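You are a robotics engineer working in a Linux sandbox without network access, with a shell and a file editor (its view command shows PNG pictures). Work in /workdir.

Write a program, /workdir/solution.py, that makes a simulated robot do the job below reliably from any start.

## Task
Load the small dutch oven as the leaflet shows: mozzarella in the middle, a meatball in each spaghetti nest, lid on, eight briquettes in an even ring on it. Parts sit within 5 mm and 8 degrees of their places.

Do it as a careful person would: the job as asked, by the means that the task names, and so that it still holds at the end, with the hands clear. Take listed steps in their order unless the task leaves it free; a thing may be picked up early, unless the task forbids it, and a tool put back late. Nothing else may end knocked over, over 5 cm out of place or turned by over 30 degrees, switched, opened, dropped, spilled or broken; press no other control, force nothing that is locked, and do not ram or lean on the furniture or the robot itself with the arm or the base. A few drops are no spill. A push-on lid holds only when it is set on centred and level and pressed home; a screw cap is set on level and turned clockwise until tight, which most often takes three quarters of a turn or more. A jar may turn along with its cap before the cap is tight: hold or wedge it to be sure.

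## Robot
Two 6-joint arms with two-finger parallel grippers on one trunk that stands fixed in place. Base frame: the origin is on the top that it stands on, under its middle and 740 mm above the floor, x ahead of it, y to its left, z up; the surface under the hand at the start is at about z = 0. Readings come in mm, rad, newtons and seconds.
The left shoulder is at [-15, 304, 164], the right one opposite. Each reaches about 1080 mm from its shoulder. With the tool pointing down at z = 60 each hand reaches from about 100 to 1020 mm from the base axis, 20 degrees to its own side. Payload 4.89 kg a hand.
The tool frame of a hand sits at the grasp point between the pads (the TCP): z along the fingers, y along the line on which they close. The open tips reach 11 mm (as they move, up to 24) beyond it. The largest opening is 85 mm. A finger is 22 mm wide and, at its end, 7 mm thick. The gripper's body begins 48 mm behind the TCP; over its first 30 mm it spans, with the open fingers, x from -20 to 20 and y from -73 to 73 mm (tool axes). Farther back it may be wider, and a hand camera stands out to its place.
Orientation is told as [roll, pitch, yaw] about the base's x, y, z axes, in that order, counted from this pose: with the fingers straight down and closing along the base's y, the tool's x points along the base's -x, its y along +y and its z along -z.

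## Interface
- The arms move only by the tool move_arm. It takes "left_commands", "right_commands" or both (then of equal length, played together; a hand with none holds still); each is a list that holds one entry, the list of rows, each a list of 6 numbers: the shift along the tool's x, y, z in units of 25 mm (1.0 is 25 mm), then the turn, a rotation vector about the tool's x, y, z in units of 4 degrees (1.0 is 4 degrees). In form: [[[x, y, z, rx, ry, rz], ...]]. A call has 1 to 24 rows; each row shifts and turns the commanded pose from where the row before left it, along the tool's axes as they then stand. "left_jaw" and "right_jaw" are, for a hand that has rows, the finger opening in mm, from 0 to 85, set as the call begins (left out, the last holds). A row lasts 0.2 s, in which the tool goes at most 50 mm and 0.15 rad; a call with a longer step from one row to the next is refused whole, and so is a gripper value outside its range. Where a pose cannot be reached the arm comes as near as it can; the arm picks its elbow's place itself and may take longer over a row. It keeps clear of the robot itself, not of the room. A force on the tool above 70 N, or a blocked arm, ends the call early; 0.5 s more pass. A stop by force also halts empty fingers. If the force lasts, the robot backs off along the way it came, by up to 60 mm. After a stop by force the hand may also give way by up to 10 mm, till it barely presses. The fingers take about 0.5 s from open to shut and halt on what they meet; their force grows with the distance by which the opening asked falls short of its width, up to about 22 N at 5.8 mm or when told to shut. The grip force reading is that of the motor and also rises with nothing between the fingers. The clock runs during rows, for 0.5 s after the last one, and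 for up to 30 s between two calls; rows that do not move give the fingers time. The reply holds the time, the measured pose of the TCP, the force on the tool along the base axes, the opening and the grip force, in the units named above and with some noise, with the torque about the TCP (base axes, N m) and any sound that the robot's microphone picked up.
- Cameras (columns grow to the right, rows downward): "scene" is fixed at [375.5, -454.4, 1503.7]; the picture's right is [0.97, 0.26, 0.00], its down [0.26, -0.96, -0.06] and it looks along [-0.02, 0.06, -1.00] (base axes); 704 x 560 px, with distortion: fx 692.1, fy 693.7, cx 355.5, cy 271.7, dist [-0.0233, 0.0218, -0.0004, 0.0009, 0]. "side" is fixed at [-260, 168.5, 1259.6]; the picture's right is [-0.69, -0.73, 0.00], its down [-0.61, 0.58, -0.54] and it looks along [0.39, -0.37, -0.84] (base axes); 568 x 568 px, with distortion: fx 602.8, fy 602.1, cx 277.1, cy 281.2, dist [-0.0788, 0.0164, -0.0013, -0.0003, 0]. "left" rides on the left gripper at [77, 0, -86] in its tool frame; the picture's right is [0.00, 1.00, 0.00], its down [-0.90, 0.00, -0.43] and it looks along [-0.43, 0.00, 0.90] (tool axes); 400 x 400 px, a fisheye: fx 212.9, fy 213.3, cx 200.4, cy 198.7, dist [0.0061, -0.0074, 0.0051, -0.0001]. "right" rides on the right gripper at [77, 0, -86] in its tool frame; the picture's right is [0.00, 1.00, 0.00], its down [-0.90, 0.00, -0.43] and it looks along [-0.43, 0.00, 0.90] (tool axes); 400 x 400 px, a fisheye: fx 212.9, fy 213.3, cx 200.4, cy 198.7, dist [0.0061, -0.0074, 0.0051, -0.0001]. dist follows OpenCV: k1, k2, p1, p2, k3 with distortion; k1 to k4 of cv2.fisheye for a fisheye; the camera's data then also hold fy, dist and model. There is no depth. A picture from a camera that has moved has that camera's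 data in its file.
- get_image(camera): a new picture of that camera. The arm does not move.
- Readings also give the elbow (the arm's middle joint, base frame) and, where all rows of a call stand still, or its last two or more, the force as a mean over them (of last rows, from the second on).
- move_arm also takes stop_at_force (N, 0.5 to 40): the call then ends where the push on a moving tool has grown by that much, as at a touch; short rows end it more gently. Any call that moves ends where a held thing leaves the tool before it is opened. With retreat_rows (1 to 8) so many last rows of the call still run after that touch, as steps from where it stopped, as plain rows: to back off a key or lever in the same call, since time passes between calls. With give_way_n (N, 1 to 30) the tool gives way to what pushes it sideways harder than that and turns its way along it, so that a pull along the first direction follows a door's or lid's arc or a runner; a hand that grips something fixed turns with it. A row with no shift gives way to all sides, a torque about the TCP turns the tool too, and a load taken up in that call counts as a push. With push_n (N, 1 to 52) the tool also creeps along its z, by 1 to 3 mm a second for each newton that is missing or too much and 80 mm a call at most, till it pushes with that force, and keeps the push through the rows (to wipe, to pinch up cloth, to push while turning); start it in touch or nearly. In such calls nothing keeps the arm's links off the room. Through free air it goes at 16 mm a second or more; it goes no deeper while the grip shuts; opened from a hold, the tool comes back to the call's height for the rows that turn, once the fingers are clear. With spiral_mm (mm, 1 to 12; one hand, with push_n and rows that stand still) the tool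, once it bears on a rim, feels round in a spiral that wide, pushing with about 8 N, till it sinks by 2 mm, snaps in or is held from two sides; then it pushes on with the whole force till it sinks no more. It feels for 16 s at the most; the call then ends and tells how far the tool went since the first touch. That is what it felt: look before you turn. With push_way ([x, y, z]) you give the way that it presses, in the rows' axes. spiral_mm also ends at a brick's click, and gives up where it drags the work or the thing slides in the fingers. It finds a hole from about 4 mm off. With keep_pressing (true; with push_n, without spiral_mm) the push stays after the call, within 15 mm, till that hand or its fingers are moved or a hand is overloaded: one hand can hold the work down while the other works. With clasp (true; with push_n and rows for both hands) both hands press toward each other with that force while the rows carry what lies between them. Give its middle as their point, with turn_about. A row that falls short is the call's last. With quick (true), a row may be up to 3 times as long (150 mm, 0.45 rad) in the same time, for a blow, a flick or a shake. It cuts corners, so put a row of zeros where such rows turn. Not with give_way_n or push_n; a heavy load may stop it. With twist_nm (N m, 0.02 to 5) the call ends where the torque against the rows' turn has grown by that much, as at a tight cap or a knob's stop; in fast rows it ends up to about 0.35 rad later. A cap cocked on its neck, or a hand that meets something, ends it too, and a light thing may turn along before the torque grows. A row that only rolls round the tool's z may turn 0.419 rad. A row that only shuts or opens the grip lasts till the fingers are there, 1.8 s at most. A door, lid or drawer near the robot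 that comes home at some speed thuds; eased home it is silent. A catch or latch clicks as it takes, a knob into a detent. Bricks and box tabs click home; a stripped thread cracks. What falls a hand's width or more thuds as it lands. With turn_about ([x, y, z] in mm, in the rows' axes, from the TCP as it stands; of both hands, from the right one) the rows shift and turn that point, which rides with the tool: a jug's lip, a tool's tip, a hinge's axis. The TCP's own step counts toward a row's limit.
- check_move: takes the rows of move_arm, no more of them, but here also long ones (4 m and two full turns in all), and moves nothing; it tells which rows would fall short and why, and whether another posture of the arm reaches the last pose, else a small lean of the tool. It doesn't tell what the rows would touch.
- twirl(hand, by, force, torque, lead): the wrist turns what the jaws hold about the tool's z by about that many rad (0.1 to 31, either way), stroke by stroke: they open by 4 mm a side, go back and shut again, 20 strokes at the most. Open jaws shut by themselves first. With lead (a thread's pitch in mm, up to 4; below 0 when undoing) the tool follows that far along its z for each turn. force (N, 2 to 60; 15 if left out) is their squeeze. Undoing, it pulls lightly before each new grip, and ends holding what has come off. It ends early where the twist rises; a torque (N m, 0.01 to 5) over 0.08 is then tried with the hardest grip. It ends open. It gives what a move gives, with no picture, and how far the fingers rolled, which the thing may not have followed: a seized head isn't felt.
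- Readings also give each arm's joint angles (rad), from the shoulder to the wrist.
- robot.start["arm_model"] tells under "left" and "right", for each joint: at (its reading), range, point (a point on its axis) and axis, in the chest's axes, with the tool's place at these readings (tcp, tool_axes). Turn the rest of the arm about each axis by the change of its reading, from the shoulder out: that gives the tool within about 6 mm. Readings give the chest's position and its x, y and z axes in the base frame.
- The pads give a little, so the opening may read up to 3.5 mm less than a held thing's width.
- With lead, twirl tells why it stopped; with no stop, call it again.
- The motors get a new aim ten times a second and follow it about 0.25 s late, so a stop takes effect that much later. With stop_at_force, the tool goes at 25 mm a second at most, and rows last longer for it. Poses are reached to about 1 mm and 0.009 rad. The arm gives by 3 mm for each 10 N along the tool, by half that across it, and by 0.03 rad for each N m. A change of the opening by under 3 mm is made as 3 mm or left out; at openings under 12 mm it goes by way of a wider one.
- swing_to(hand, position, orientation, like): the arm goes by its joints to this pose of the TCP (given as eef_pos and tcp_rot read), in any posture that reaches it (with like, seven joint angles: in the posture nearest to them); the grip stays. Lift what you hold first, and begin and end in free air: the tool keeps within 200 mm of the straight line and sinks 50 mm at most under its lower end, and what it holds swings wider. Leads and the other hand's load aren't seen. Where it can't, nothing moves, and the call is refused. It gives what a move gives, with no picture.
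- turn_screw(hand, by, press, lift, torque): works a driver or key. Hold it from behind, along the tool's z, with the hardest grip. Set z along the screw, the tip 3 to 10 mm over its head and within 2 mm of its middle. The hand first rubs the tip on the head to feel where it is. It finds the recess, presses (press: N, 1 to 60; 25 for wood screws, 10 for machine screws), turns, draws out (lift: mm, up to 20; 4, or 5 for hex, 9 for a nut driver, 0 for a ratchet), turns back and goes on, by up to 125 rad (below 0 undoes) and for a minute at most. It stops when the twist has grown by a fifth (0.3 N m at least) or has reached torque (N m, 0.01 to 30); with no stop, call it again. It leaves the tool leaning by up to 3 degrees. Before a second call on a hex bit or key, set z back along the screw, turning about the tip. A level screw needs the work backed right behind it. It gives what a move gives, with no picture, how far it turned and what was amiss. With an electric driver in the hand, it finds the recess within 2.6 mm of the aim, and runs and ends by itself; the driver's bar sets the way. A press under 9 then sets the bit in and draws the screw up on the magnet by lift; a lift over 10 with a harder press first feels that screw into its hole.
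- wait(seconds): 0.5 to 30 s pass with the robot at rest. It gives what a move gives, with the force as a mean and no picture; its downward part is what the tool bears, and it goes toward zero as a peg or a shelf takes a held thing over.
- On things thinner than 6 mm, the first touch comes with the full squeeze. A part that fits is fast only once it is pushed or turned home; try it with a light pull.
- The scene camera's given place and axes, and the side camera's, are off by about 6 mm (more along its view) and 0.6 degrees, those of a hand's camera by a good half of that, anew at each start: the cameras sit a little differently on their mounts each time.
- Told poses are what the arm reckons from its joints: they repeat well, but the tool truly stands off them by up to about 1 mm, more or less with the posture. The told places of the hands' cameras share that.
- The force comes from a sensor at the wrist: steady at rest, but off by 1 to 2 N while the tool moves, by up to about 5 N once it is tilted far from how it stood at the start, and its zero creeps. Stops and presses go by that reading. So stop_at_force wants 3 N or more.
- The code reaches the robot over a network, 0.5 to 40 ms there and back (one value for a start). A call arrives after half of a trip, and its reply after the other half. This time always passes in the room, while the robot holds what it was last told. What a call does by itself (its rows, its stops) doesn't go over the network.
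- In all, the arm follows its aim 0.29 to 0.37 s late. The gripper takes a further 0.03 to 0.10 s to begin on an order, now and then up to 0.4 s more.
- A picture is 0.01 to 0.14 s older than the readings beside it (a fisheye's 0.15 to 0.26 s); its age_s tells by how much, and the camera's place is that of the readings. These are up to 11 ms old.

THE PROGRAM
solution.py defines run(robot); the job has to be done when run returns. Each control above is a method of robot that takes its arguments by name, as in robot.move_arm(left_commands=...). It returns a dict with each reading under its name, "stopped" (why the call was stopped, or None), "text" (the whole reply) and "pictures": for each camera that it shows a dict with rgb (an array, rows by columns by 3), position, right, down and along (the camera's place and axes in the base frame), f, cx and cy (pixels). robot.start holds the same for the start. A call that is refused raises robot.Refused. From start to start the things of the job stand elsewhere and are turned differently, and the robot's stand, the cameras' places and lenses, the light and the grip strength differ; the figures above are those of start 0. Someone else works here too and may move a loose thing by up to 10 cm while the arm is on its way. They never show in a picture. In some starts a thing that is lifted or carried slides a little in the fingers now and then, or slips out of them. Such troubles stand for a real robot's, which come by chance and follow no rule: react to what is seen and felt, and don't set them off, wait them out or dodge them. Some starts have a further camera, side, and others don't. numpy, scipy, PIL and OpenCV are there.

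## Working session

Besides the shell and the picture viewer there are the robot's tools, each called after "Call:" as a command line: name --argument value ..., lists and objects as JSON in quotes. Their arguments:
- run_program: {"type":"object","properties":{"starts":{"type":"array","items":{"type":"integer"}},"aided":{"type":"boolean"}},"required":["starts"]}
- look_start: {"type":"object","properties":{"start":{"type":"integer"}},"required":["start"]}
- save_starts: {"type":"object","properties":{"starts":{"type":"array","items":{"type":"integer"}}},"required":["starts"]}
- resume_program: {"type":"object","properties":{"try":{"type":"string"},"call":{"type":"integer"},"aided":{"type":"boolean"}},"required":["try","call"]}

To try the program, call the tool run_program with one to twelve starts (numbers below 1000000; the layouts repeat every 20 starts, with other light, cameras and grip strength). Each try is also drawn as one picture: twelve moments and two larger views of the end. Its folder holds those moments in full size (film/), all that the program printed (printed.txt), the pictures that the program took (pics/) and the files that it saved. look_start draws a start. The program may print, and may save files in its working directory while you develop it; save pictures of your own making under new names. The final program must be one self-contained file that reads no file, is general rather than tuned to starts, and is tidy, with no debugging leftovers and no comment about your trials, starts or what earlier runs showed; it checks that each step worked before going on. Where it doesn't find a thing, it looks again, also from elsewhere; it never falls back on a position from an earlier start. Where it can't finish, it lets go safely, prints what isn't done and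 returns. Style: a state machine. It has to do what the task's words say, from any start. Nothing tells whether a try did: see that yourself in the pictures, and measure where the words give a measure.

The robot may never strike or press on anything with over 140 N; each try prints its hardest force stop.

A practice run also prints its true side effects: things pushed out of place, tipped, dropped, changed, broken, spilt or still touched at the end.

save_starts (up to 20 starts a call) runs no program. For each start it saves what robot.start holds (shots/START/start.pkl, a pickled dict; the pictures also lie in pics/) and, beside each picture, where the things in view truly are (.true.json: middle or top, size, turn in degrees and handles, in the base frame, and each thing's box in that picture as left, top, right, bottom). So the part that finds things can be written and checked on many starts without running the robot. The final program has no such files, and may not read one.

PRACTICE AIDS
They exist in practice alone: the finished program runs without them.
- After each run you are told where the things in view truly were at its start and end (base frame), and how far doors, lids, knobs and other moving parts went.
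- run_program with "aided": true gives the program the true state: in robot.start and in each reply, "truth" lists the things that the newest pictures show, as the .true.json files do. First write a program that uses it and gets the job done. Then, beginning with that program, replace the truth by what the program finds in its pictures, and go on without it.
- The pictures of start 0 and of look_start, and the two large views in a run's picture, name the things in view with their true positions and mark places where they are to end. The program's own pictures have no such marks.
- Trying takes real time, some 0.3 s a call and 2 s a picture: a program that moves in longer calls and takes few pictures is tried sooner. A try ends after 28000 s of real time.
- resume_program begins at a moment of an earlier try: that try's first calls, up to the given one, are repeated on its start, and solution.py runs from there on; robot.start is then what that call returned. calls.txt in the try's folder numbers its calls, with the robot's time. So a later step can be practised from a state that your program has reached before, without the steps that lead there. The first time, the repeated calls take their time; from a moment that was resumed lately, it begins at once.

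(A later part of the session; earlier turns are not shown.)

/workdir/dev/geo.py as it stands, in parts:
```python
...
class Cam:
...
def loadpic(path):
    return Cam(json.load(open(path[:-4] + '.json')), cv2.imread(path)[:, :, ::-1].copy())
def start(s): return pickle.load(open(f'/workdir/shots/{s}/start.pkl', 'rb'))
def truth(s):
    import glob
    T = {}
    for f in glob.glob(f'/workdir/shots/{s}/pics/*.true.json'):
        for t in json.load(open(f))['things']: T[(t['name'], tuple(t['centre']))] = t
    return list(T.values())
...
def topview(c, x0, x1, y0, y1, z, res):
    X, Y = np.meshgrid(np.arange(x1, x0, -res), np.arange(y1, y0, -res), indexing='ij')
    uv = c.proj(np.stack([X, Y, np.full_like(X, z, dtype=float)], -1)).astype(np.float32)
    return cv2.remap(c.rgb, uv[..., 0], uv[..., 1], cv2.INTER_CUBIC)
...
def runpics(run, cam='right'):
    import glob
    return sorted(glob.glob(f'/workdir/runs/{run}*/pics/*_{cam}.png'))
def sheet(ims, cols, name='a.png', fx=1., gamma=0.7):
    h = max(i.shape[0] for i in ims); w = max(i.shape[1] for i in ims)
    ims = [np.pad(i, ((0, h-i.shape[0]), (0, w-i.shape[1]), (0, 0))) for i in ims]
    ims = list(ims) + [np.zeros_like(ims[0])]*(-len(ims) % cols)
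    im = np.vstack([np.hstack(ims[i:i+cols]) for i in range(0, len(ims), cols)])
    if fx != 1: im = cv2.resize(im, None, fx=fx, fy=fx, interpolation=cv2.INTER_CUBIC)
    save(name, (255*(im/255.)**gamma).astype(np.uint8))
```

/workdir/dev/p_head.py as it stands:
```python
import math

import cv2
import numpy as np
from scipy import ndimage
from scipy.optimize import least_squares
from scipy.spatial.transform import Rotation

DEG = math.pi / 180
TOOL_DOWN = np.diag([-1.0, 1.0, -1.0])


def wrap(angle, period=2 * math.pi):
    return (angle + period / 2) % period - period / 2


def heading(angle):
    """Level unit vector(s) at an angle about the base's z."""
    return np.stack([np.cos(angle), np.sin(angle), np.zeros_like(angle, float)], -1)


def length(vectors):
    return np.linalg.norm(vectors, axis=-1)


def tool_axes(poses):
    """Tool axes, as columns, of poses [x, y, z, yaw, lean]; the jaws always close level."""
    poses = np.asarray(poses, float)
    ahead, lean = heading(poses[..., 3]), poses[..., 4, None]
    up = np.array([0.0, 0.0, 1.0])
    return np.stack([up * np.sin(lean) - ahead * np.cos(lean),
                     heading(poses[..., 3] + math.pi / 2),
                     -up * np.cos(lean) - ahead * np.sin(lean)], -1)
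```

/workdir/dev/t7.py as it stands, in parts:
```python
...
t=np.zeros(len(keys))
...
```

```bash
cd /workdir; cat runs/010_start13/printed.txt | cut -c1-200 | tail -n +150 | grep -v TEXT | head -70; ls runs/010_start13 runs/010_start13/pics | head -120 | tr '\n' ' '; cat dev/t5.py; python3 -c "
import pickle
log=pickle.load(open('runs/010_start13/log.pkl','rb'))
print([(i,t) for i,(t,_) in enumerate(log)])
print(log[-1][1][0])
"
```

```text
   held [([434.0, 105.0, 46.0], -102.0, 4, [41.0, 41.0, 26.0])]
   above [([274.0, -49.0, 124.0], -45.0, 1, [41.0, 41.0, 26.0])]
go [273.6 -49.6 118.4] [45.  0.] err [-0.4 -0.4 19.4] [-0.85 -0.12  0.09] F [-1.6, 1.8, 9.3] w 40.9 17.7 t 283.0 stopped in row 3 (right hand): the force on the tool changed by as much as was asked; t
   touch 14.4
   down [([274.0, -49.0, 126.0], -45.0, 1, [41.0, 41.0, 26.0])]
go [273.2 -50.  137.8] [45.  1.] err [ 0.7 -1.2 -0.8] [0.04 0.12 0.51] F [-1.0, -0.2, 6.7] w 45.8 1.3 t 284.7 
   released [([275.0, -51.0, 136.0], -44.0, 5, [41.0, 41.0, 26.0])]
quick-light briquette
go [531.  300.   35.4] [-15.   0.] err [-2.6 -0.7 -4.4] [0.15 0.55 0.22] F [-0.1, 0.3, 0.3] w 40.9 18.6 t 297.4 
go [531.  300.   65.4] [-15.   0.] err [-2.2 -0.9 -5.1] [0.15 0.55 0.22] F [0.0, 0.2, -0.3] w 40.9 19.0 t 299.2 
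   held [([530.0, 299.0, 47.0], -104.0, 0, [41.0, 41.0, 26.0])]
   above [([254.0, -99.0, 129.0], 0.0, 2, [41.0, 41.0, 26.0])]
go [ 252.7 -100.   118.4] [90.  1.] err [ 1.  -1.3 20.4] [ 0.   -0.4  -0.06] F [-0.7, 1.3, 3.7] w 40.9 18.2 t 307.5 stopped in row 3 (right hand): the force on the tool changed by as much as was asked
   touch 15.4
   down [([254.0, -99.0, 129.0], 0.0, 1, [41.0, 41.0, 26.0])]
go [ 253.7 -101.3  138.8] [90.  1.] err [-0.1 -0.2 -0.2] [ 0.  -0.4 -0. ] F [0.4, 0.5, 1.0] w 45.5 0.0 t 308.7 
   released [([252.0, -100.0, 130.0], 1.0, 0, [41.0, 41.0, 26.0])]
quick-light briquette
go [521.  233.   35.4] [-14.   0.] err [0.1 0.2 0.2] [-0.07 -0.28  0.19] F [-0.5, 0.2, 0.5] w 40.9 19.2 t 319.3 
go [521.  233.   65.4] [-14.   0.] err [-0.2  0.   0.1] [-0.07 -0.28  0.19] F [-0.2, 0.6, -0.5] w 40.9 18.6 t 321.1 
   held [([521.0, 233.0, 47.0], -104.0, 0, [41.0, 41.0, 26.0])]
   above [([274.0, -149.0, 131.0], -135.0, 9, [41.0, 41.0, 26.0])]
go [ 273.6 -150.4  118.4] [-45.   0.] err [ 1.3  0.9 20.8] [-0. -0.  0.] F [0.4, -0.1, 3.4] w 40.9 18.0 t 329.1 stopped in row 3 (right hand): the force on the tool changed by as much as was asked; th
   touch 15.8
   down [([274.0, -149.0, 131.0], -135.0, 9, [41.0, 41.0, 26.0])]
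go [ 274.9 -149.5  139.2] [-45.   0.] err [-0.7 -1.1 -0.1] [-0.4  -0.16  0.  ] F [-0.2, 0.1, 0.3] w 45.5 0.0 t 330.5 
   released [([273.0, -153.0, 130.0], -136.0, 0, [41.0, 41.0, 26.0])]
quick-light briquette
go [511.  166.   35.4] [-9.  0.] err [ 0.  -2.1 -0.1] [-0.13 -0.1   0.18] F [0.1, -0.1, 1.0] w 40.9 18.9 t 340.5 
go [511.  166.   65.4] [-9.  0.] err [-0.2 -2.  -0.5] [-0.13 -0.1   0.18] F [-0.4, 0.1, -0.2] w 40.9 19.0 t 342.3 
   held [([511.0, 164.0, 47.0], -98.0, 0, [41.0, 41.0, 26.0])]
   above [([284.0, -167.0, 126.0], -120.0, 14, [41.0, 41.0, 26.0]), ([326.0, -172.0, 118.0], -91.0, 12, [41.0, 41.0, 26.0])]
go [ 324.  -171.3  118.4] [-0.  0.] err [ 0.9 -1.2 16.5] [ 0.4  -0.69 -0.11] F [1.2, 0.0, 1.4] w 41.3 18.7 t 349.7 stopped in row 2 (right hand): the force on the tool changed by as much as was asked;
   touch 11.5
   down [([283.0, -168.0, 126.0], -119.0, 14, [41.0, 41.0, 26.0]), ([325.0, -172.0, 118.0], -91.0, 12, [41.0, 41.0, 26.0])]
go [ 324.9 -172.5  134.9] [-0. -1.] err [-1.  -0.4  0.5] [-0.4   0.34  0.11] F [0.4, -1.4, 4.0] w 44.8 0.0 t 350.9 
   released [([283.0, -168.0, 127.0], -119.0, 13, [41.0, 41.0, 26.0]), ([328.0, -174.0, 118.0], -97.0, 13, [41.0, 41.0, 26.0])]
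quick-light briquette
go [502.   98.   35.4] [-15.   0.] err [-1.9 -1.  -4.3] [-0.64  0.29  0.22] F [0.2, 0.3, 0.4] w 40.9 19.1 t 360.5 
go [502.   98.   65.4] [-15.   0.] err [-2.  -1.2 -4.9] [-0.64  0.29  0.22] F [-0.3, 0.3, -0.3] w 40.9 18.5 t 362.2 
   held [([501.0, 96.0, 47.0], -105.0, 1, [41.0, 41.0, 26.0])]
   above [([400.0, -113.0, 115.0], 6.0, 13, [41.0, 41.0, 26.0]), ([333.0, -177.0, 117.0], -97.0, 14, [41.0, 41.0, 26.0]), ([374.0, -150.0, 115.0], -45.0, 2, [41.0, 41.0, 26.0])]
go [ 374.4 -150.4  118.4] [45.  0.] err [-0.9 -0.6 10.4] [-0.45  0.53  0.09] F [0.3, 0.2, 0.2] w 40.9 18.5 t 369.2 stopped in row 2 (right hand): the force on the tool changed by as much as was asked;
   touch 5.4
   down [([400.0, -113.0, 115.0], 6.0, 12, [41.0, 41.0, 26.0]), ([339.0, -181.0, 115.0], -95.0, 12, [41.0, 41.0, 26.0]), ([374.0, -150.0, 115.0], -45.0, 2, [41.0, 41.0, 26.0])]
go [ 373.5 -151.   128.8] [45.  1.] err [0.  0.1 0.2] [-0.28  0.04  0.  ] F [-0.4, -0.1, 0.9] w 44.8 0.0 t 370.4 
   released [([400.0, -113.0, 115.0], 6.0, 12, [41.0, 41.0, 26.0]), ([339.0, -181.0, 115.0], -93.0, 12, [41.0, 41.0, 26.0]), ([379.0, -154.0, 112.0], -46.0, 12, [41.0, 41.0, 26.0])]
runs/010_start13: calls.txt film film.png log.pkl pics printed.txt solution.py  runs/010_start13/pics: 000_left.json 000_left.png 000_right.json 000_right.png 000_scene.json 000_scene.png 000_side.json 000_side.png 010_right.json 010_right.png 015_right.json 015_right.png 017_right.json 017_right.png 021_right.json 021_right.png 030_right.json 030_right.png 035_right.json 035_right.png 038_right.json 038_right.png 042_right.json 042_right.png 052_right.json 052_right.png 057_right.json 057_right.png 060_right.json 060_right.png 063_right.json 063_right.png 072_right.json 072_right.png 077_right.json 077_right.png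 079_right.json 079_right.png 083_right.json 083_right.png 086_right.json 086_right.png 093_right.json 093_right.png 098_right.json 098_right.png 100_right.json 100_right.png 104_right.json 104_right.png 112_right.json 112_right.png 117_right.json 117_right.png 119_right.json 119_right.png 122_right.json 122_right.png 131_right.json 131_right.png 136_right.json 136_right.png 138_right.json 138_right.png 141_right.json 141_right.png 144_right.json 144_right.png 147_right.json 147_right.png 153_right.json 153_right.png 155_right.json 155_right.png 158_right.json 158_right.png 161_right.json 161_right.png 164_right.json 164_right.png 166_right.json 166_right.png 168_right.json 168_right.png 175_right.json 175_right.png 180_right.json 180_right.png 182_right.json 182_right.png 185_right.json 185_right.png 188_right.json 188_right.png 195_right.json 195_right.png 200_right.json 200_right.png 202_right.json 202_right.png 205_right.json 205_right.png 213_right.json 213_right.png 217_right.json 217_right.png 219_right.json 219_right.png 222_right.json 222_right.png from geo import *
from scipy.optimize import least_squares
from scipy import ndimage
F=runpics('005'); C=[loadpic(f) for f in F]
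for c in C:
    c.p0,c.Rr=c.p.copy(),c.R.copy(); f=cv2.GaussianBlur(c.rgb.astype(np.float32),(0,0),0.7); c.g=f.mean(2); c.red=f[...,0]-f[...,1]
def mount(m):
    for c in C: c.p=c.p0+c.Rr@m[:3]; c.R=c.Rr@Rot.from_rotvec(m[3:6]).as_matrix()
def edges(c,ch,ctr,r,z,pol,w):
    a=np.arange(0,360,4)*np.pi/180; N=np.stack([np.cos(a),np.sin(a),0*a],1); P=np.r_[ctr,z]+r*N
    uv=c.proj(P); T=c.proj(P+np.cross([0,0,1],N))-uv; n=np.stack([T[:,1],-T[:,0]],1); n/=np.linalg.norm(n,axis=1)[:,None]
    n*=np.sign(((c.proj(P+N)-uv)*n).sum(1))[:,None]
    s=np.arange(-w,w+.01,.25); q=uv[:,None]+n[:,None]*s[None,:,None]
    v=ndimage.map_coordinates(ch,[q[...,1],q[...,0]],order=3); g=pol*ndimage.gaussian_filter1d(v,2,axis=1,order=1)
    k=g[:,1:-1].argmax(1)+1; i=np.arange(len(k)); d=(g[i,k-1]-g[i,k+1])/(2*(g[i,k-1]-2*g[i,k]+g[i,k+1])-1e-9)
    e=uv+n*(s[k]+.25*d.clip(-1,1))[:,None]
    ok=(np.linalg.norm(e-200,axis=1)<220)&(e.min(1)>6)&(e.max(1)<394)&((e[:,1]<215)|((abs(e[:,0]-200)<55)&(e[:,1]<300)))&(g[i,k]>1.0)
    return e[ok],a[ok]
x=np.r_[np.zeros(6),323,-100,105,110,89,35]
views=list(range(1,11))+[21]
for w in (6,3,2):
    mount(x); obs=[]
    for i in views:
        c=C[i]; inside=np.linalg.norm(c.p[:2]-x[6:8])<70
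        e,a=edges(c,c.g,x[6:8],x[8],x[9],1,w); N=np.stack([np.cos(a),np.sin(a)],1)
        k=(abs(np.cos(a))>0.35)&(N@(c.p[:2]-x[6:8])<70); obs.append((i,0,e[k]))
        e,a=edges(c,c.red,x[6:8],x[10],x[11],-1,w); N=np.stack([np.cos(a),np.sin(a)],1)
        k=(N@(c.p[:2]-x[6:8])<100); obs.append((i,1,e[k]))
    def res(x,split=False):
        mount(x); R=[np.linalg.norm(C[i].onz(e,x[9+2*t])[:,:2]-x[6:8],axis=1)-x[8+2*t] for i,t,e in obs]
        return R if split else np.concatenate(R)
    r=least_squares(res,x,loss='soft_l1',f_scale=0.4); x=r.x
    print(x[:3].round(2),np.degrees(x[3:6]).round(2),x[6:].round(2))
print([(i,t,len(e),round(np.median(r),2),round(np.median(abs(r)),2)) for (i,t,e),r in zip(obs,res(x,True))])
np.save('m005.npy',x); mount(x)
sheet([topview(C[i],x[6]-140,x[6]+140,x[7]-140,x[7]+140,x[9],.5) for i in (1,2,8)]+[topview(C[i],347-140,347+140,-392-140,-392+140,51,.5) for i in (23,25,26)],3)
[(0, 'held'), (1, 'above'), (2, 'down'), (3, 'released'), (4, 'held'), (5, 'above'), (6, 'down'), (7, 'released'), (8, 'held'), (9, 'above'), (10, 'down'), (11, 'released'), (12, 'held'), (13, 'above'), (14, 'down'), (15, 'released'), (16, 'look'), (17, 'held'), (18, 'above'), (19, 'down'), (20, 'released'), (21, 'held'), (22, 'above'), (23, 'down'), (24, 'released'), (25, 'held'), (26, 'above'), (27, 'down'), (28, 'released'), (29, 'look'), (30, 'look'), (31, 'held'), (32, 'held'), (33, 'above'), (34, 'down'), (35, 'released'), (36, 'look'), (37, 'look'), (38, 'held'), (39, 'above'), (40, 'down'), (41, 'released'), (42, 'look'), (43, 'held'), (44, 'above'), (45, 'down'), (46, 'released'), (47, 'held'), (48, 'above'), (49, 'down'), (50, 'released'), (51, 'held'), (52, 'above'), (53, 'down'), (54, 'released'), (55, 'look'), (56, 'held'), (57, 'above'), (58, 'down'),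 (59, 'released'), (60, 'held'), (61, 'above'), (62, 'down'), (63, 'released'), (64, 'held'), (65, 'above'), (66, 'down'), (67, 'released'), (68, 'held'), (69, 'above'), (70, 'down'), (71, 'released'), (72, 'look'), (73, 'look'), (74, 'look'), (75, 'look')]
{'name': 'small oven lid', 'centre': [322.0, -104.0, 130.0], 'size': [214.0, 214.0, 51.0], 'yaw': 90.0, 'tilt': 12, 'foot_top_z': [75.0, 186.0], 'handles': [[325.0, -106.0, 150.0]]}
```

```bash
cd /workdir/dev
python3 -c "
from geo import *
F=runpics('010'); print(len(F))
F=F[1:]
sheet([loadpic(F[i]).rgb for i in (16,29,30,31,33,34,35,36,37)],3,fx=1.2)
"
```

```text
77
```

View /workdir/pics/a.png

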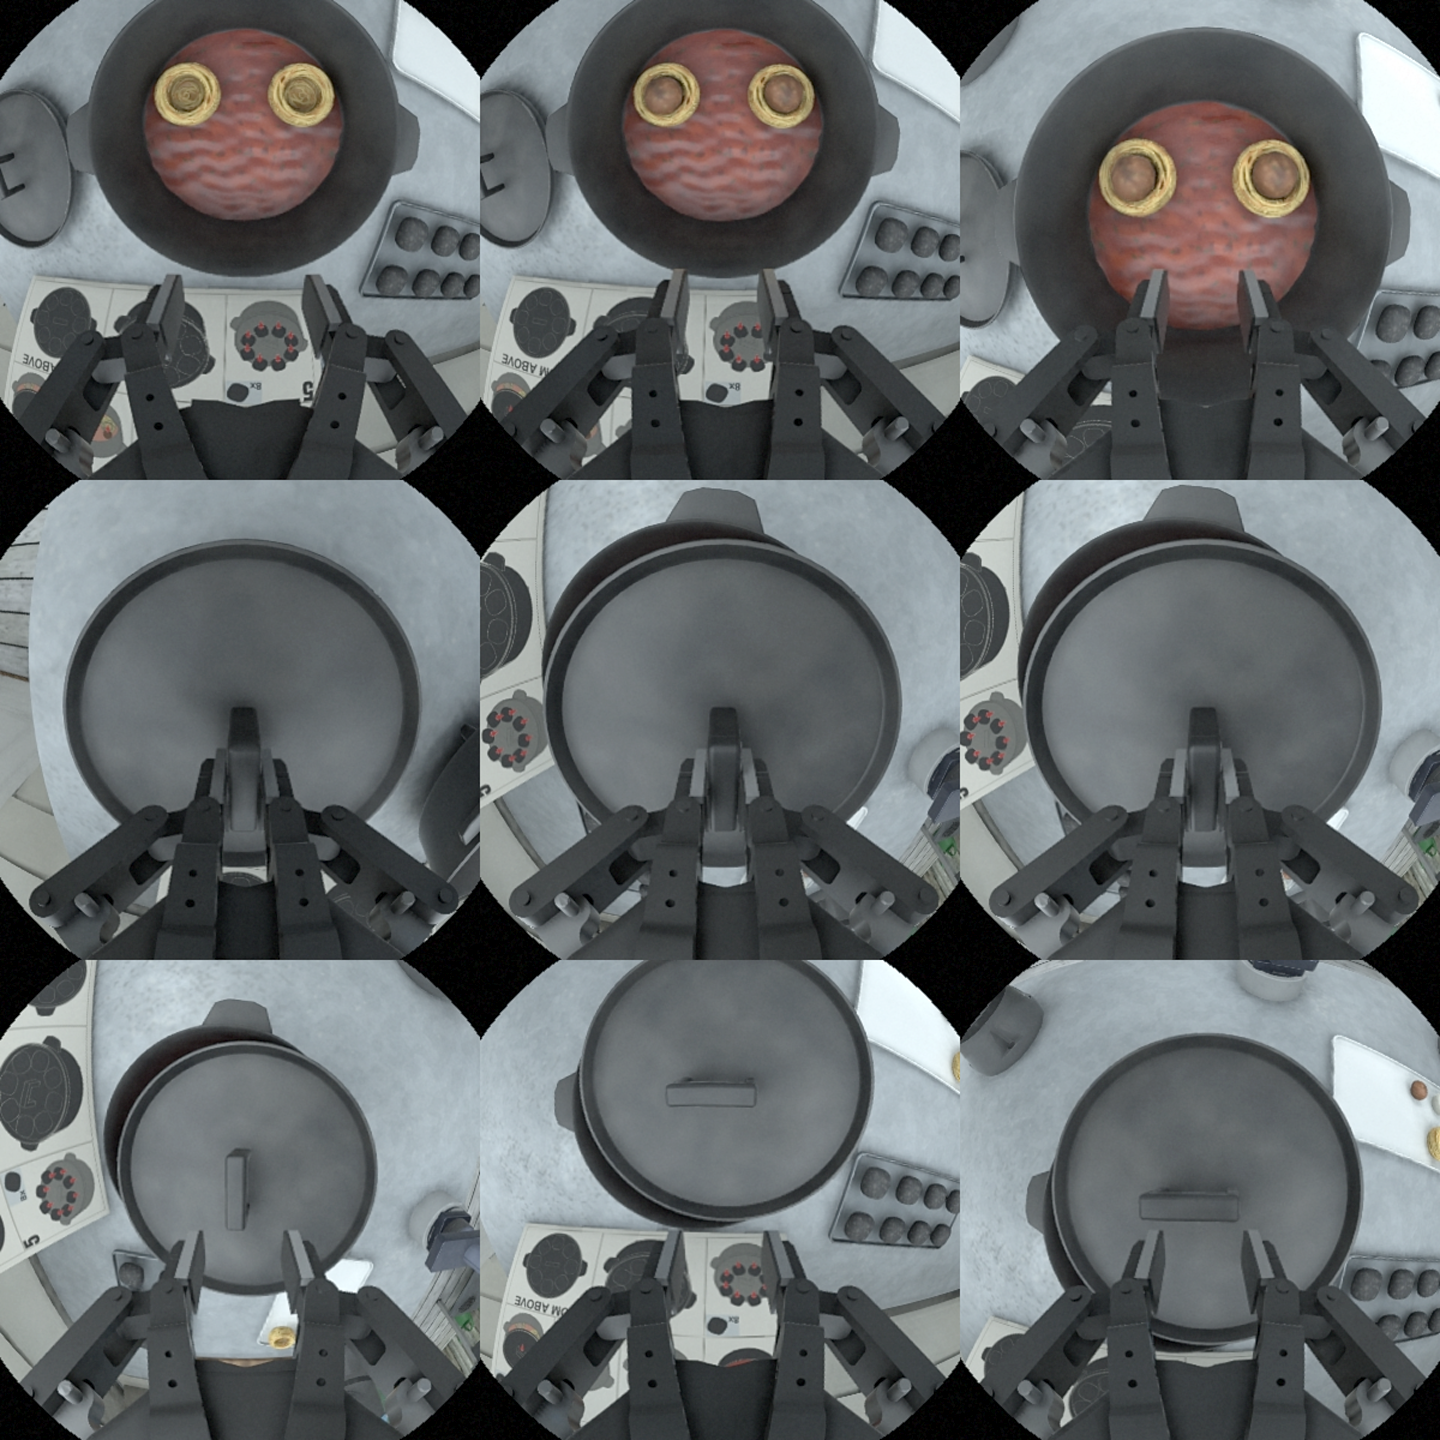

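```bash
cd /workdir/dev; python3 -c "
from geo import *
ims=[]
for s in (0,2,5,9,11,13):
    st=start(s); c=Cam(st['pictures']['scene']); ims.append(topview(c,-100,900,-1000,800,10,2.2))
sheet(ims,2,gamma=0.8)
"
```

```text
(no output)
```

View /workdir/pics/a.png

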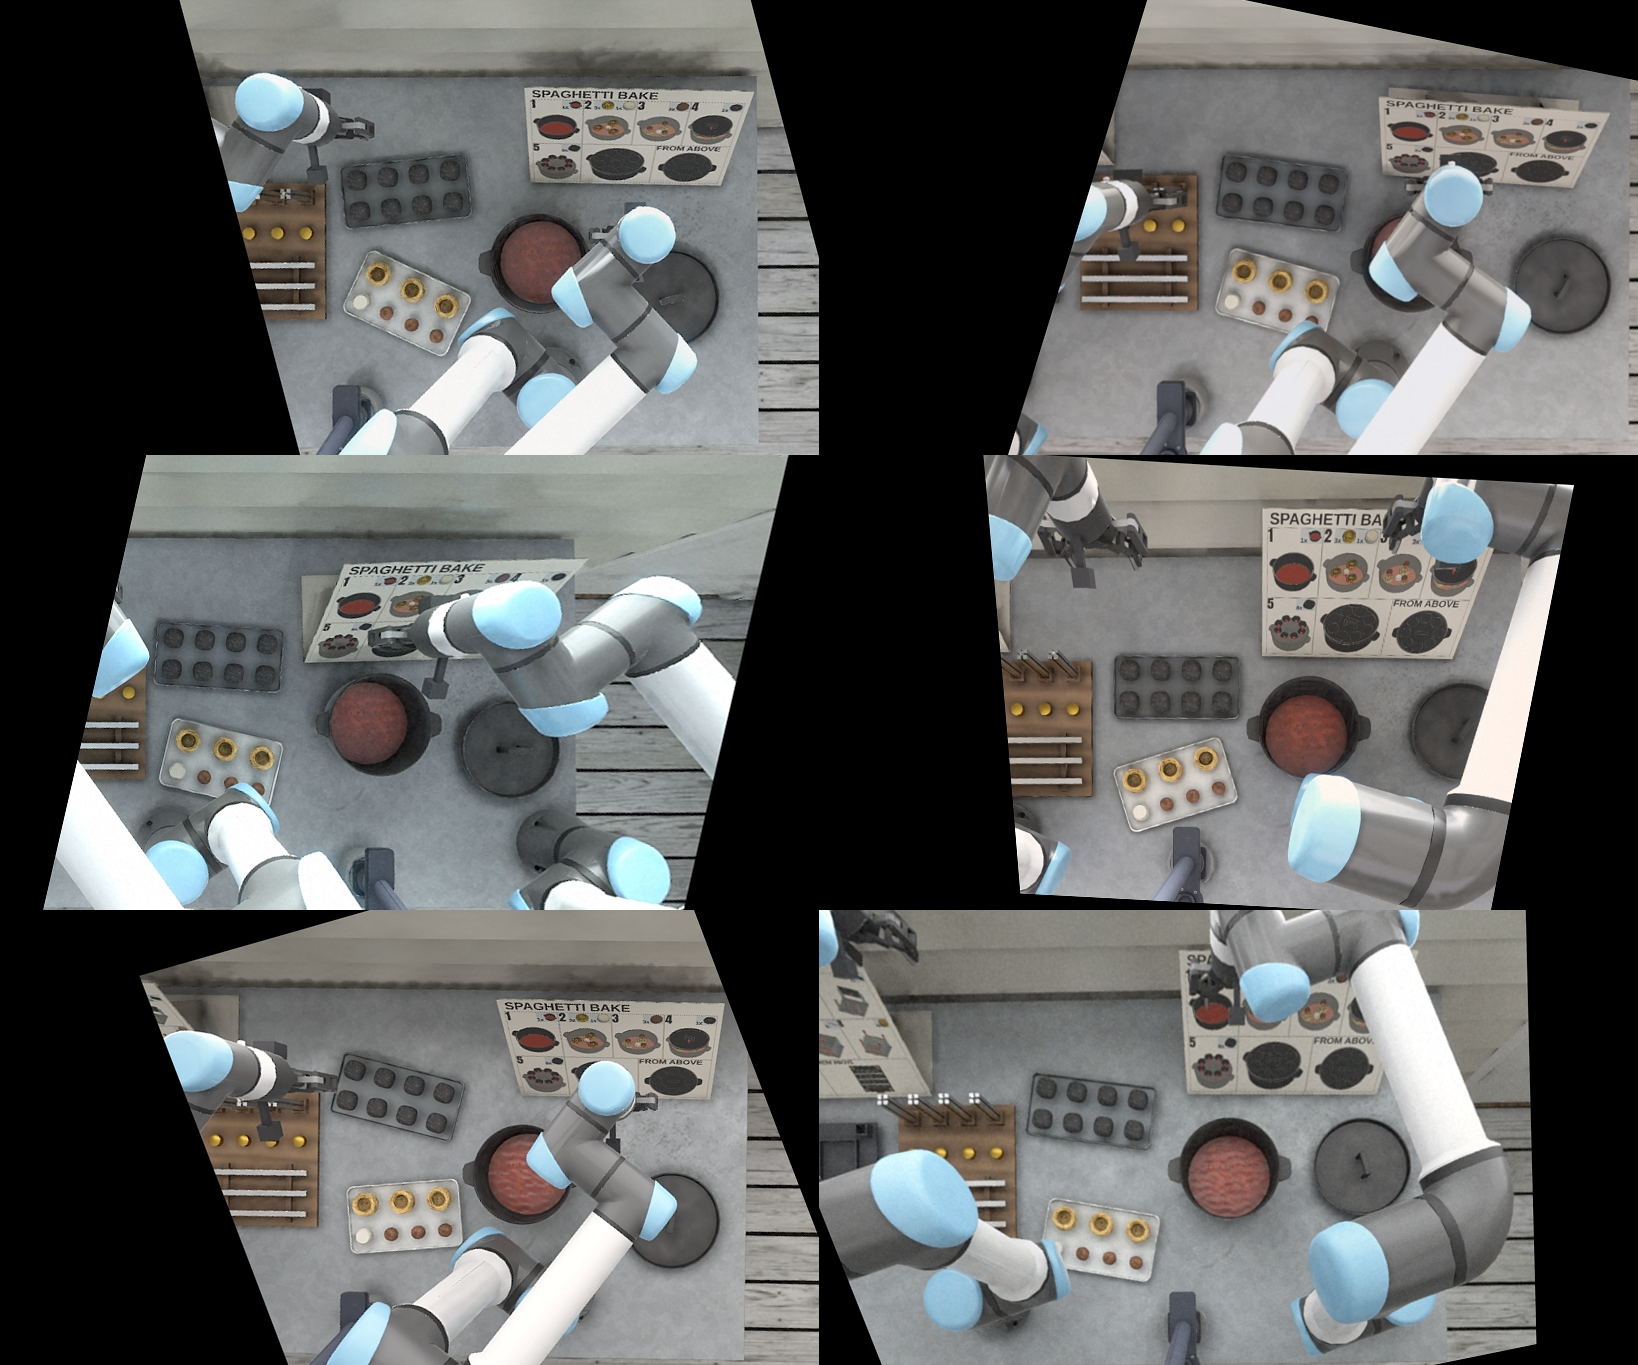

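View /workdir/runs/010_start13/film.png

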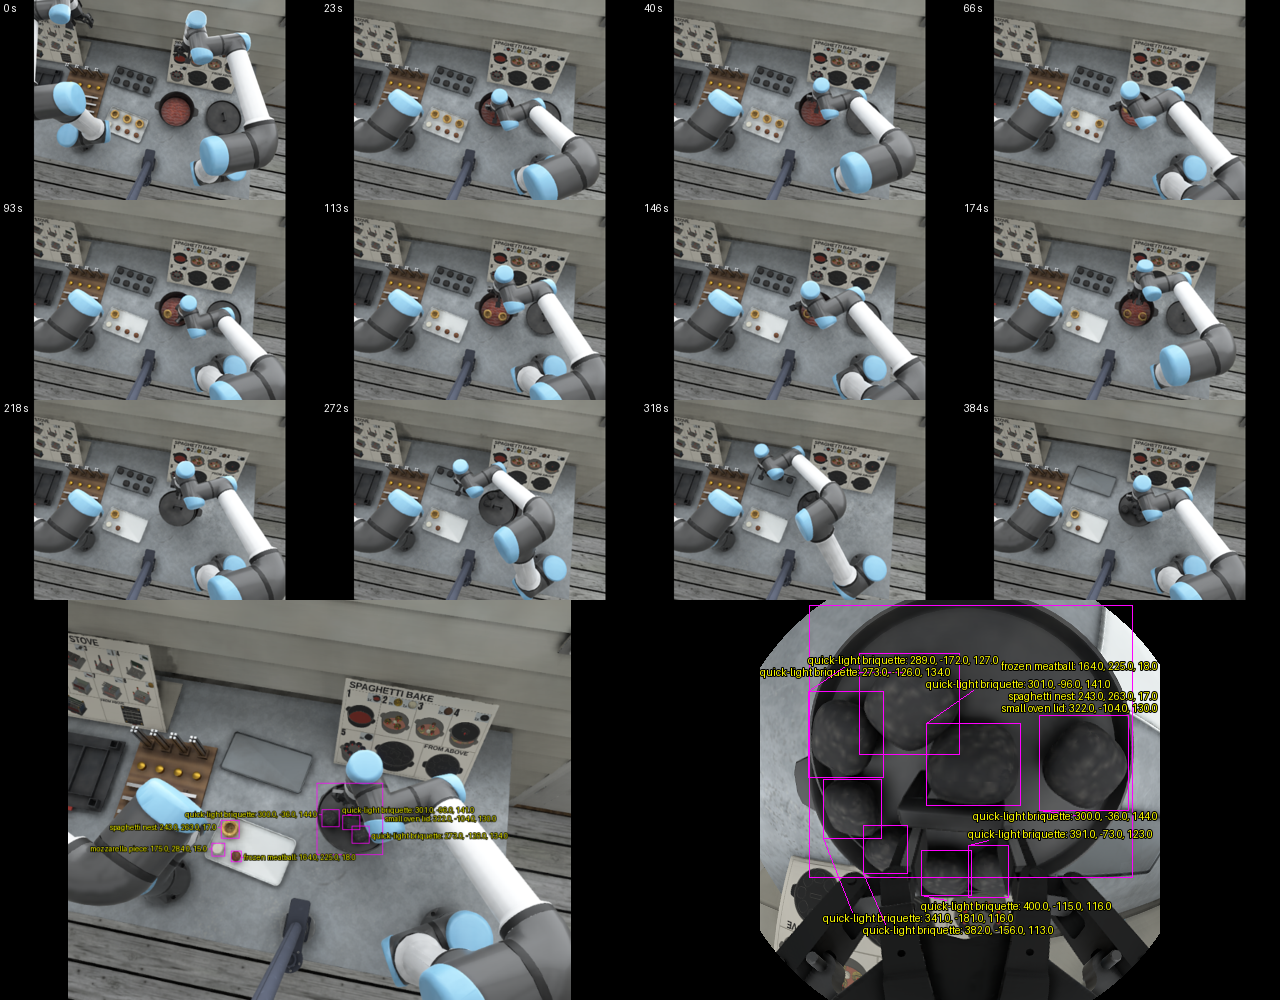

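```bash
cd /workdir/dev; python3 -c "
from geo import *
F=runpics('005'); C=[loadpic(f) for f in F]
for i,c in enumerate(C): print(i,c.p.round(),c.R[:,2].round(2), end=' | ')
G=[loadpic(f) for f in runpics('010')[1:]]
ims=[topview(C[i],120,280,60,310,17,.5) for i in (11,12,13)]+[topview(C[i],400,560,70,320,17,.5) for i in (16,17,18)]+[topview(G[i],250,410,-235,15,130,.5) for i in (55,72,73)]+[topview(G[i],240,400,-225,25,46,.5) for i in (16,29,30)]
sheet(ims,3,gamma=0.6)
"
```

```text
0 [ 473. -107.  402.] [ 0.43  0.   -0.9 ] | 1 [ 322. -101.  329.] [ 0.43  0.   -0.9 ] | 2 [ 322. -101.  300.] [ 0.   -0.43 -0.9 ] | 3 [ 322. -101.  300.] [-0. -0. -1.] | 4 [ 262. -100.  260.] [ 0.43  0.   -0.9 ] | 5 [ 322. -100.  300.] [ 0.01  0.   -1.  ] | 6 [322. -99. 300.] [-0.    0.01 -1.  ] | 7 [ 321. -100.  420.] [-0.33  0.28 -0.9 ] | 8 [ 322. -250.  300.] [ 0.    0.43 -0.9 ] | 9 [321.  50. 300.] [ 0.   -0.27 -0.96] | 10 [ 172. -100.  299.] [ 0.27 -0.   -0.96] | 11 [226. 182. 349.] [ 0.01  0.   -1.  ] | 12 [226. 182. 219.] [ 0.01  0.   -1.  ] | 13 [196. 222. 159.] [ 0.27 -0.   -0.96] | 14 [197. 142. 160.] [ 0.43  0.   -0.9 ] | 15 [226. 123. 248.] [-0.    0.43 -0.9 ] | 16 [481. 204. 349.] [ 0.01  0.   -1.  ] | 17 [481. 204. 219.] [ 0.01  0.   -1.  ] | 18 [451. 244. 159.] [ 0.27  0.   -0.96] | 19 [451. 164. 159.] [ 0.43  0.   -0.9 ] | 20 [480. 144. 248.] [ 0.    0.43 -0.9 ] | 21 [322. -99. 329.] [ 0.43 -0.   -0.9 ] | 22 [ 346. -392.  299.] [ 0.01 -0.   -1.  ] | 23 [ 346. -392.  199.] [ 0.01 -0.   -1.  ] | 24 [ 286. -391.  198.] [ 0.43 -0.   -0.9 ] | 25 [ 346. -312.  199.] [ 0.   -0.43 -0.9 ] | 26 [ 346. -471.  199.] [-0.    0.43 -0.9 ] | 
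```

View /workdir/pics/a.png

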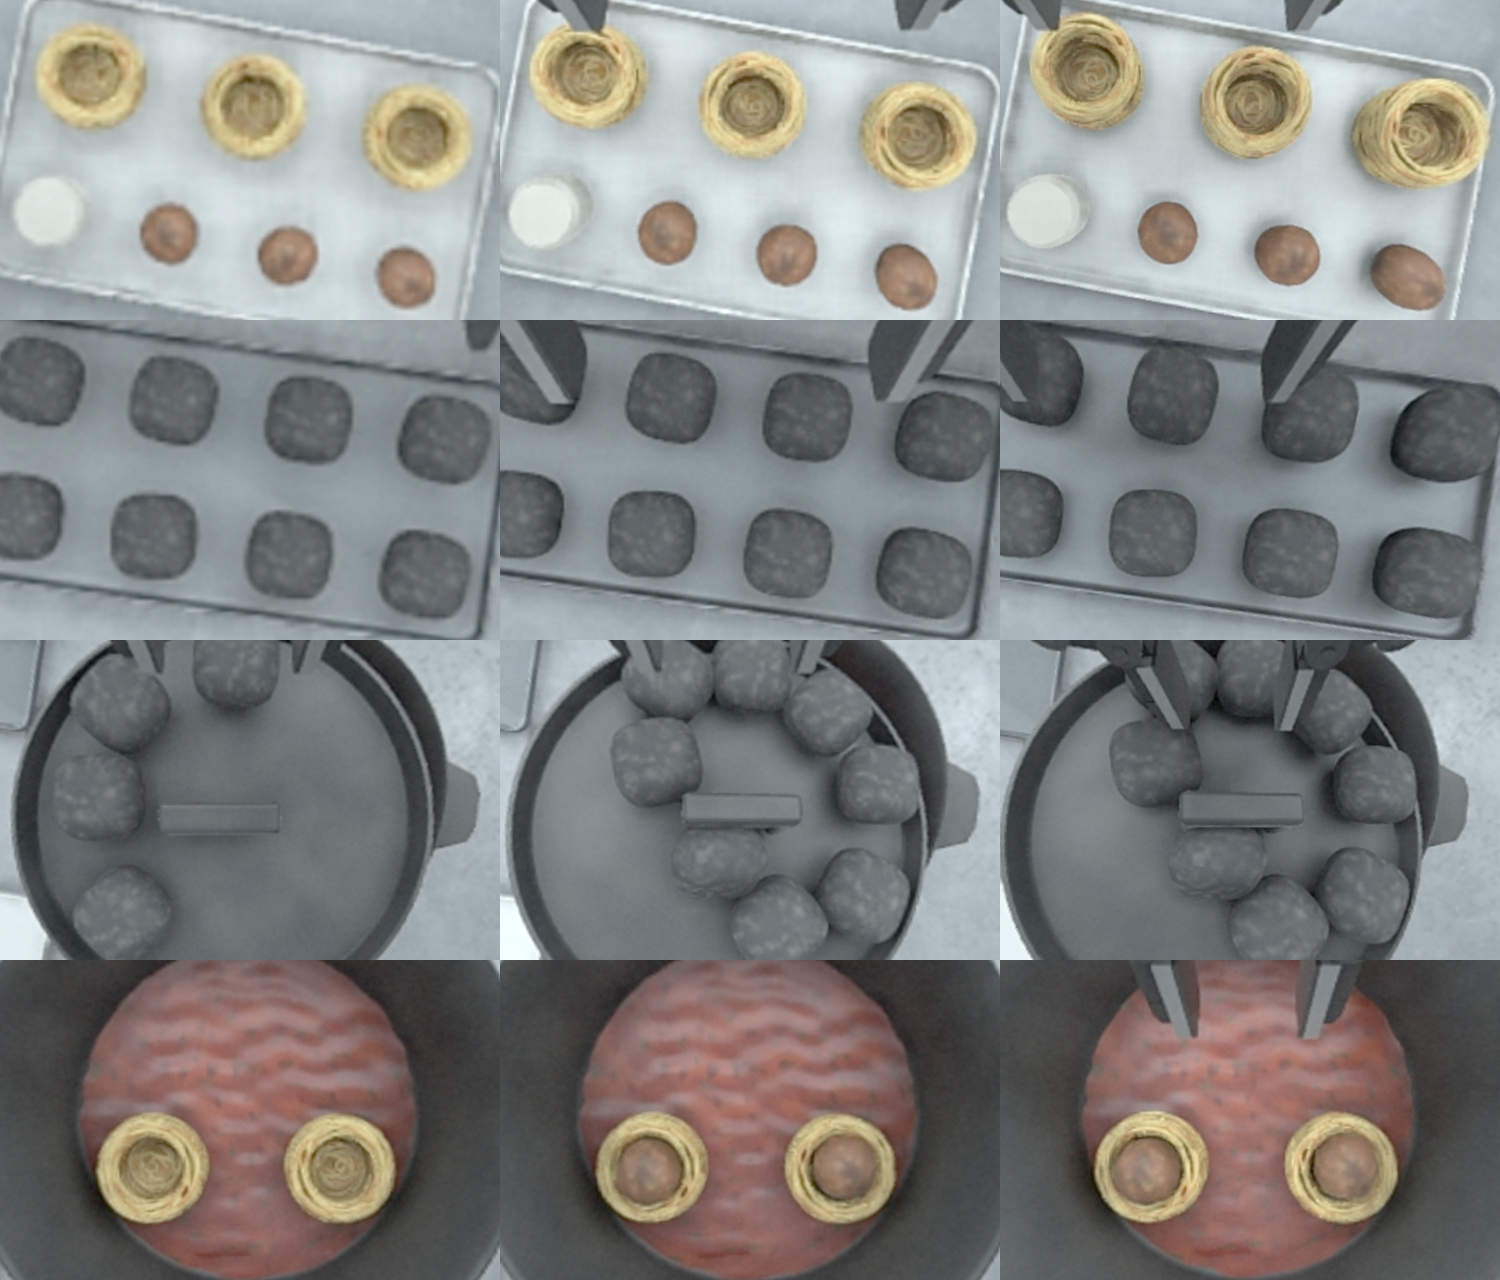

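```bash
cd /workdir/dev; python3 -c "
from geo import *
st=start(0)
for j in st['arm_model']['right']['joints'] if isinstance(st['arm_model']['right'],dict) and 'joints' in st['arm_model']['right'] else st['arm_model']['right'].items(): print(j)
print({k:v for k,v in st['pictures']['right'].items() if k!='rgb'})
for s in range(20):
    st=start(s); T=truth(s); lid=[t for t in T if 'lid' in t['name']]
    print(s, list(st['pictures']), st['right_eef_pos'], round(st['right_joint angles'][0],2), np.round(st['right_tcp_rot'],1), st['left_eef_pos'], np.round(st['left_tcp_rot'],1), [(t['centre'],t['yaw']) for t in lid], len(T))
"; cat t7.py | head -40; cat leaf.py | head -40
```

```text
('at', [-0.8238, -0.40579, 0.0, 2.00678, 1.60308, 1.57132, -0.82345])
('range', [[-2.96706, 2.96706], [-1.65806, 1.95477], [0.0, 0.0], [0.03491, 2.86234], [-1.15192, 4.76475], [-2.96706, 2.96706], [-3.05433, 3.05433]])
('point', [[60.0, -420.0, 0.0], [161.3, -326.2, 0.0], [161.3, -326.2, 0.0], [-48.9, -292.1, 390.5], [217.3, -579.6, 378.7], [310.5, -493.3, 378.7], [378.6, -566.9, 278.9]])
('axis', [[0.0, 0.0, 1.0], [0.7338, 0.6794, 0.0], [0.0, 0.0, 0.0], [0.7338, 0.6794, 0.0], [-0.7338, -0.6794, 0.0], [-0.6794, 0.7338, -0.0022], [0.0011, -0.002, -1.0]])
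('slides', [False, False, False, False, False, False, False])
('tcp', [378.7, -567.2, 136.9])
('tool_axes', [[-1.0, 0.0004, -0.0011], [0.0004, 1.0, -0.002], [0.0011, -0.002, -1.0]])
{'position': array([ 301.5, -566.8,  386.2]), 'right': array([ 4.e-04,  1.e+00, -2.e-03]), 'down': array([9.021e-01, 4.000e-04, 4.316e-01]), 'along': array([ 0.4316, -0.002 , -0.9021]), 'f': 212.9, 'cx': 200.4, 'cy': 198.7, 'fy': 213.3, 'dist': array([ 0.0061, -0.0074,  0.0051, -0.0001]), 'model': 'fisheye', 'age_s': 0.193}
0 ['scene', 'right', 'left', 'side'] [378.9, -567.2, 300.9] -0.82 [-0. -0.  0.] [557.9, -58.0, 319.4] [0. 0. 0.] [([244.0, -683.0, 26.0], 104.0)] 16
1 ['scene', 'right', 'left', 'side'] [486.3, -349.9, 363.3] -0.15 [0. 0. 0.] [548.8, 119.8, 326.6] [ 0. -0.  0.] [([321.0, -518.0, 26.0], 98.0)] 16
2 ['scene', 'right', 'left', 'side'] [497.9, -568.1, 324.6] -0.62 [ 0. -0.  0.] [472.4, -47.6, 299.2] [0. 0. 0.] [([259.0, -828.0, 26.0], 150.0)] 16
3 ['scene', 'right', 'left', 'side'] [443.2, -491.5, 318.2] -0.53 [-0.  0. -0.] [380.8, -76.5, 354.4] [0. 0. 0.] [([257.0, -683.0, 26.0], 159.0)] 16
4 ['scene', 'right', 'left', 'side'] [545.1, -133.8, 309.9] 0.29 [-0.  0.  0.] [626.9, 453.2, 287.2] [-0.  0.  0.] [([316.0, -404.0, 26.0], -39.0)] 16
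5 ['scene', 'right', 'left', 'side'] [472.4, 44.9, 293.6] 0.63 [0. 0. 0.] [523.2, 577.8, 384.7] [0. 0. 0.] [([268.0, -320.0, 26.0], -87.0)] 16
6 ['scene', 'right', 'left', 'side'] [408.7, -481.7, 355.9] -0.56 [0. 0. 0.] [473.7, -30.6, 296.2] [0. 0. 0.] [([236.0, -814.0, 26.0], 116.0)] 16
7 ['scene', 'right', 'left', 'side'] [549.2, -542.7, 386.7] -0.52 [ 0. -0.  0.] [560.7, 19.7, 363.5] [0. 0. 0.] [([261.0, -602.0, 26.0], 69.0)] 16
8 ['scene', 'right', 'left', 'side'] [481.8, -619.1, 348.2] -0.73 [-0. -0.  0.] [561.2, -2.2, 359.7] [0. 0. 0.] [([219.0, -809.0, 26.0], 97.0)] 16
9 ['scene', 'right', 'left', 'side'] [495.8, -411.0, 349.7] -0.29 [-0.  0.  0.] [467.2, 84.7, 360.6] [ 0. -0.  0.] [([286.0, -589.0, 26.0], 145.0)] 16
10 ['scene', 'right', 'left', 'side'] [474.3, 20.5, 284.9] 0.59 [0. 0. 0.] [414.9, 475.9, 376.8] [0. 0. 0.] [([337.0, -319.0, 26.0], -71.0)] 16
11 ['scene', 'right', 'left', 'side'] [457.7, -552.7, 286.8] -0.65 [ 0. -0.  0.] [473.3, -35.8, 385.1] [0. 0. 0.] [([226.0, -663.0, 26.0], 171.0)] 16
12 ['scene', 'right', 'left', 'side'] [511.1, -607.4, 344.2] -0.67 [-0. -0.  0.] [387.8, -25.0, 349.9] [0. 0. 0.] [([203.0, -803.0, 26.0], 158.0)] 16
13 ['scene', 'right', 'left', 'side'] [550.7, -107.4, 316.5] 0.34 [0. 0. 0.] [619.9, 466.6, 337.7] [0. 0. 0.] [([347.0, -392.0, 26.0], 15.0)] 16
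14 ['scene', 'right', 'left', 'side'] [337.9, -493.8, 341.3] -0.74 [-0. -0.  0.] [386.4, -42.3, 327.2] [0. 0. 0.] [([236.0, -800.0, 26.0], 38.0)] 16
15 ['scene', 'right', 'left', 'side'] [387.6, 24.6, 341.4] 0.69 [0. 0. 0.] [495.1, 491.6, 305.4] [0. 0. 0.] [([259.0, -297.0, 26.0], 97.0)] 16
16 ['scene', 'right', 'left', 'side'] [510.6, -233.2, 370.8] 0.11 [0. 0. 0.] [462.2, 107.5, 365.0] [0. 0. 0.] [([290.0, -481.0, 26.0], -159.0)] 16
17 ['scene', 'right', 'left', 'side'] [447.1, -479.2, 325.1] -0.5 [0. 0. 0.] [387.0, -26.8, 379.2] [0. 0. 0.] [([183.0, -797.0, 26.0], 161.0)] 16
18 ['scene', 'right', 'left', 'side'] [556.2, -73.8, 355.1] 0.39 [0. 0. 0.] [537.0, 290.3, 376.7] [0. 0. 0.] [([306.0, -376.0, 26.0], 106.0)] 16
19 ['scene', 'right', 'left', 'side'] [555.1, -82.0, 367.7] 0.37 [0. 0. 0.] [575.6, 304.1, 293.7] [0. 0. 0.] [([348.0, -413.0, 26.0], -116.0)] 16
import pickle,re,collections
exec(open('p_head.py').read()+open('p_arm.py').read())
D=pickle.load(open('../runs/009_start13/checks.pkl','rb'))
print(collections.Counter(re.sub(r'[-\d.]+','#',t.split('(')[1].split(';')[0]) if '(' in t else t for p,t in D))
P=np.array([p for p,t in D]); bad=np.array(['short' in t for p,t in D])
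ch=Chain([60,-420,164.]); parts,roll,ok=ch.posture(P,60); g=own_gap(parts)
for lo in range(-15,75,5):
    k=(g>=lo)&(g<lo+5); print(lo,k.sum(),bad[k].sum())
pol=ch.to_polar(P); side=heading(pol[:,0]+np.pi/2)
end=np.concatenate([parts['wrist'],parts['hand']],1)
ball=np.c_[ch.shoulder+132*side,np.full(len(P),87)][:,None]
G={'ball':gap_between(end,ball),'upper':gap_between(end,parts['upper']),'col':gap_between(end,parts['column']),'fore':gap_between(np.delete(parts['hand'],[4,5,6],1),parts['fore']),'foreup':gap_between(parts['fore'][:,6:],np.concatenate([parts['column'],parts['drum']],1))}
for i in np.argsort(-g*bad)[:14]: print(P[i,:3].round(),(P[i,3:]/DEG).round(),pol[i,1:3].round(),{k:int(v[i]) for k,v in G.items()},D[i][1][28:110])
print()
elbow=parts['fore'][:,0,:3]-7*side
def cap(lat,R,a=0,b=1):
    s=np.linspace(a,b,20)[None,:,None]; c=(ch.shoulder+lat*side)[:,None]+(elbow-ch.shoulder)[:,None]*s
    return np.concatenate([c,np.full(c.shape[:2]+(1,),R)],-1)
U=cap(132,87)
H=parts['hand']
grp={'w1':parts['wrist'][:,:5],'w2':parts['wrist'][:,5:],'w3':H[:,3:7],'body':H[:,:3],'cam':H[:,7:10],'fing':H[:,10:]}
GG={k:gap_between(v,U) for k,v in grp.items()}; GG['col']=G['col']; GG['fore']=G['fore']
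keys=list(GG); M=np.array([GG[k] for k in keys]).T
t=np.zeros(len(keys))
def score(t):
    p=(M<t).any(1); return (bad&~p).sum()*3+(p&~bad).sum()
for it in range(4):
    for j in range(len(keys)):
        c=np.arange(-30,60); sc=[score(np.where(np.arange(len(keys))==j,v,t)) for v in c]; t[j]=c[len(c)-1-np.argmin(sc[::-1])]
p=(M<t).any(1); print(dict(zip(keys,t)),'missed',(bad&~p).sum(),'false',(p&~bad).sum())
for i in np.nonzero(bad&~p)[0]: print(P[i,:3].round(),(P[i,3:]/DEG).round(),dict(zip(keys,M[i].astype(int).tolist())))
from geo import *
from scipy.optimize import minimize
P='/workdir/runs/003_start0/pics/'
C={n:loadpic(P+n+'_right.png') for n in ['015','018','020','022','025','027','029']}
B=np.array([500.,-368,0])
def frame(x):
    R=Rot.from_euler('yz',[x[0],x[1]]).as_matrix()
    return B+np.array([x[2],0,0]),R@np.array([0,-1.,0]),R@np.array([0,0,1.])
def rect(c,x,u0,u1,v0,v1,res,mask=False):
    o,ri,up=frame(x)
    V,U=np.meshgrid(np.arange(v1,v0,-res),np.arange(u0,u1,res),indexing='ij')
    uv=c.proj(o+U[...,None]*ri+V[...,None]*up).astype(np.float32)
    im=cv2.remap(c.rgb,uv[...,0],uv[...,1],cv2.INTER_LANCZOS4)
    if mask: return im,(uv[...,1]<220)&(np.linalg.norm(uv-200,axis=-1)<190)
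    return im
def cost(x):
    L=[rect(c,x,5,415,5,290,1.5,True) for c in C.values()]
    G=[]
    for im,m in L:
        g=im.astype(np.float32).mean(2); g=cv2.GaussianBlur(g,(0,0),1)-cv2.GaussianBlur(g,(0,0),5); G.append((g,m))
    s=0;n=0
    for i in range(len(G)):
        for j in range(i):
            m=G[i][1]&G[j][1]
            if m.sum()>500:
                a=G[i][0][m];b=G[j][0][m]; s+=m.sum()*(a@b)/np.sqrt((a@a)*(b@b)); n+=m.sum()
    return -s/n
if __name__=='__main__':
    r=minimize(cost,[0.5,-0.015,0],method='Nelder-Mead',options=dict(initial_simplex=np.array([[0.5,-0.015,0],[0.53,-0.015,0],[0.5,0,0],[0.5,-0.015,5]]),xatol=1e-3,fatol=1e-4))
    print(r.x,r.fun); np.save('leafx.npy',r.x); x=r.x
    a=rect(C['015'],x,100,210,140,250,0.125); b=rect(C['018'],x,205,315,140,250,0.125)
    c=rect(C['029'],x,275,420,0,145,0.125*145/110); d=rect(C['027'],x,115,270,0,155,0.125*155/110)
    im=np.vstack([np.hstack([a,b]),np.hstack([d[:880,:880],c[:880,:880]])])
    save('a.png',(255*(im/190.).clip(0,1)**0.7).astype(np.uint8))
```

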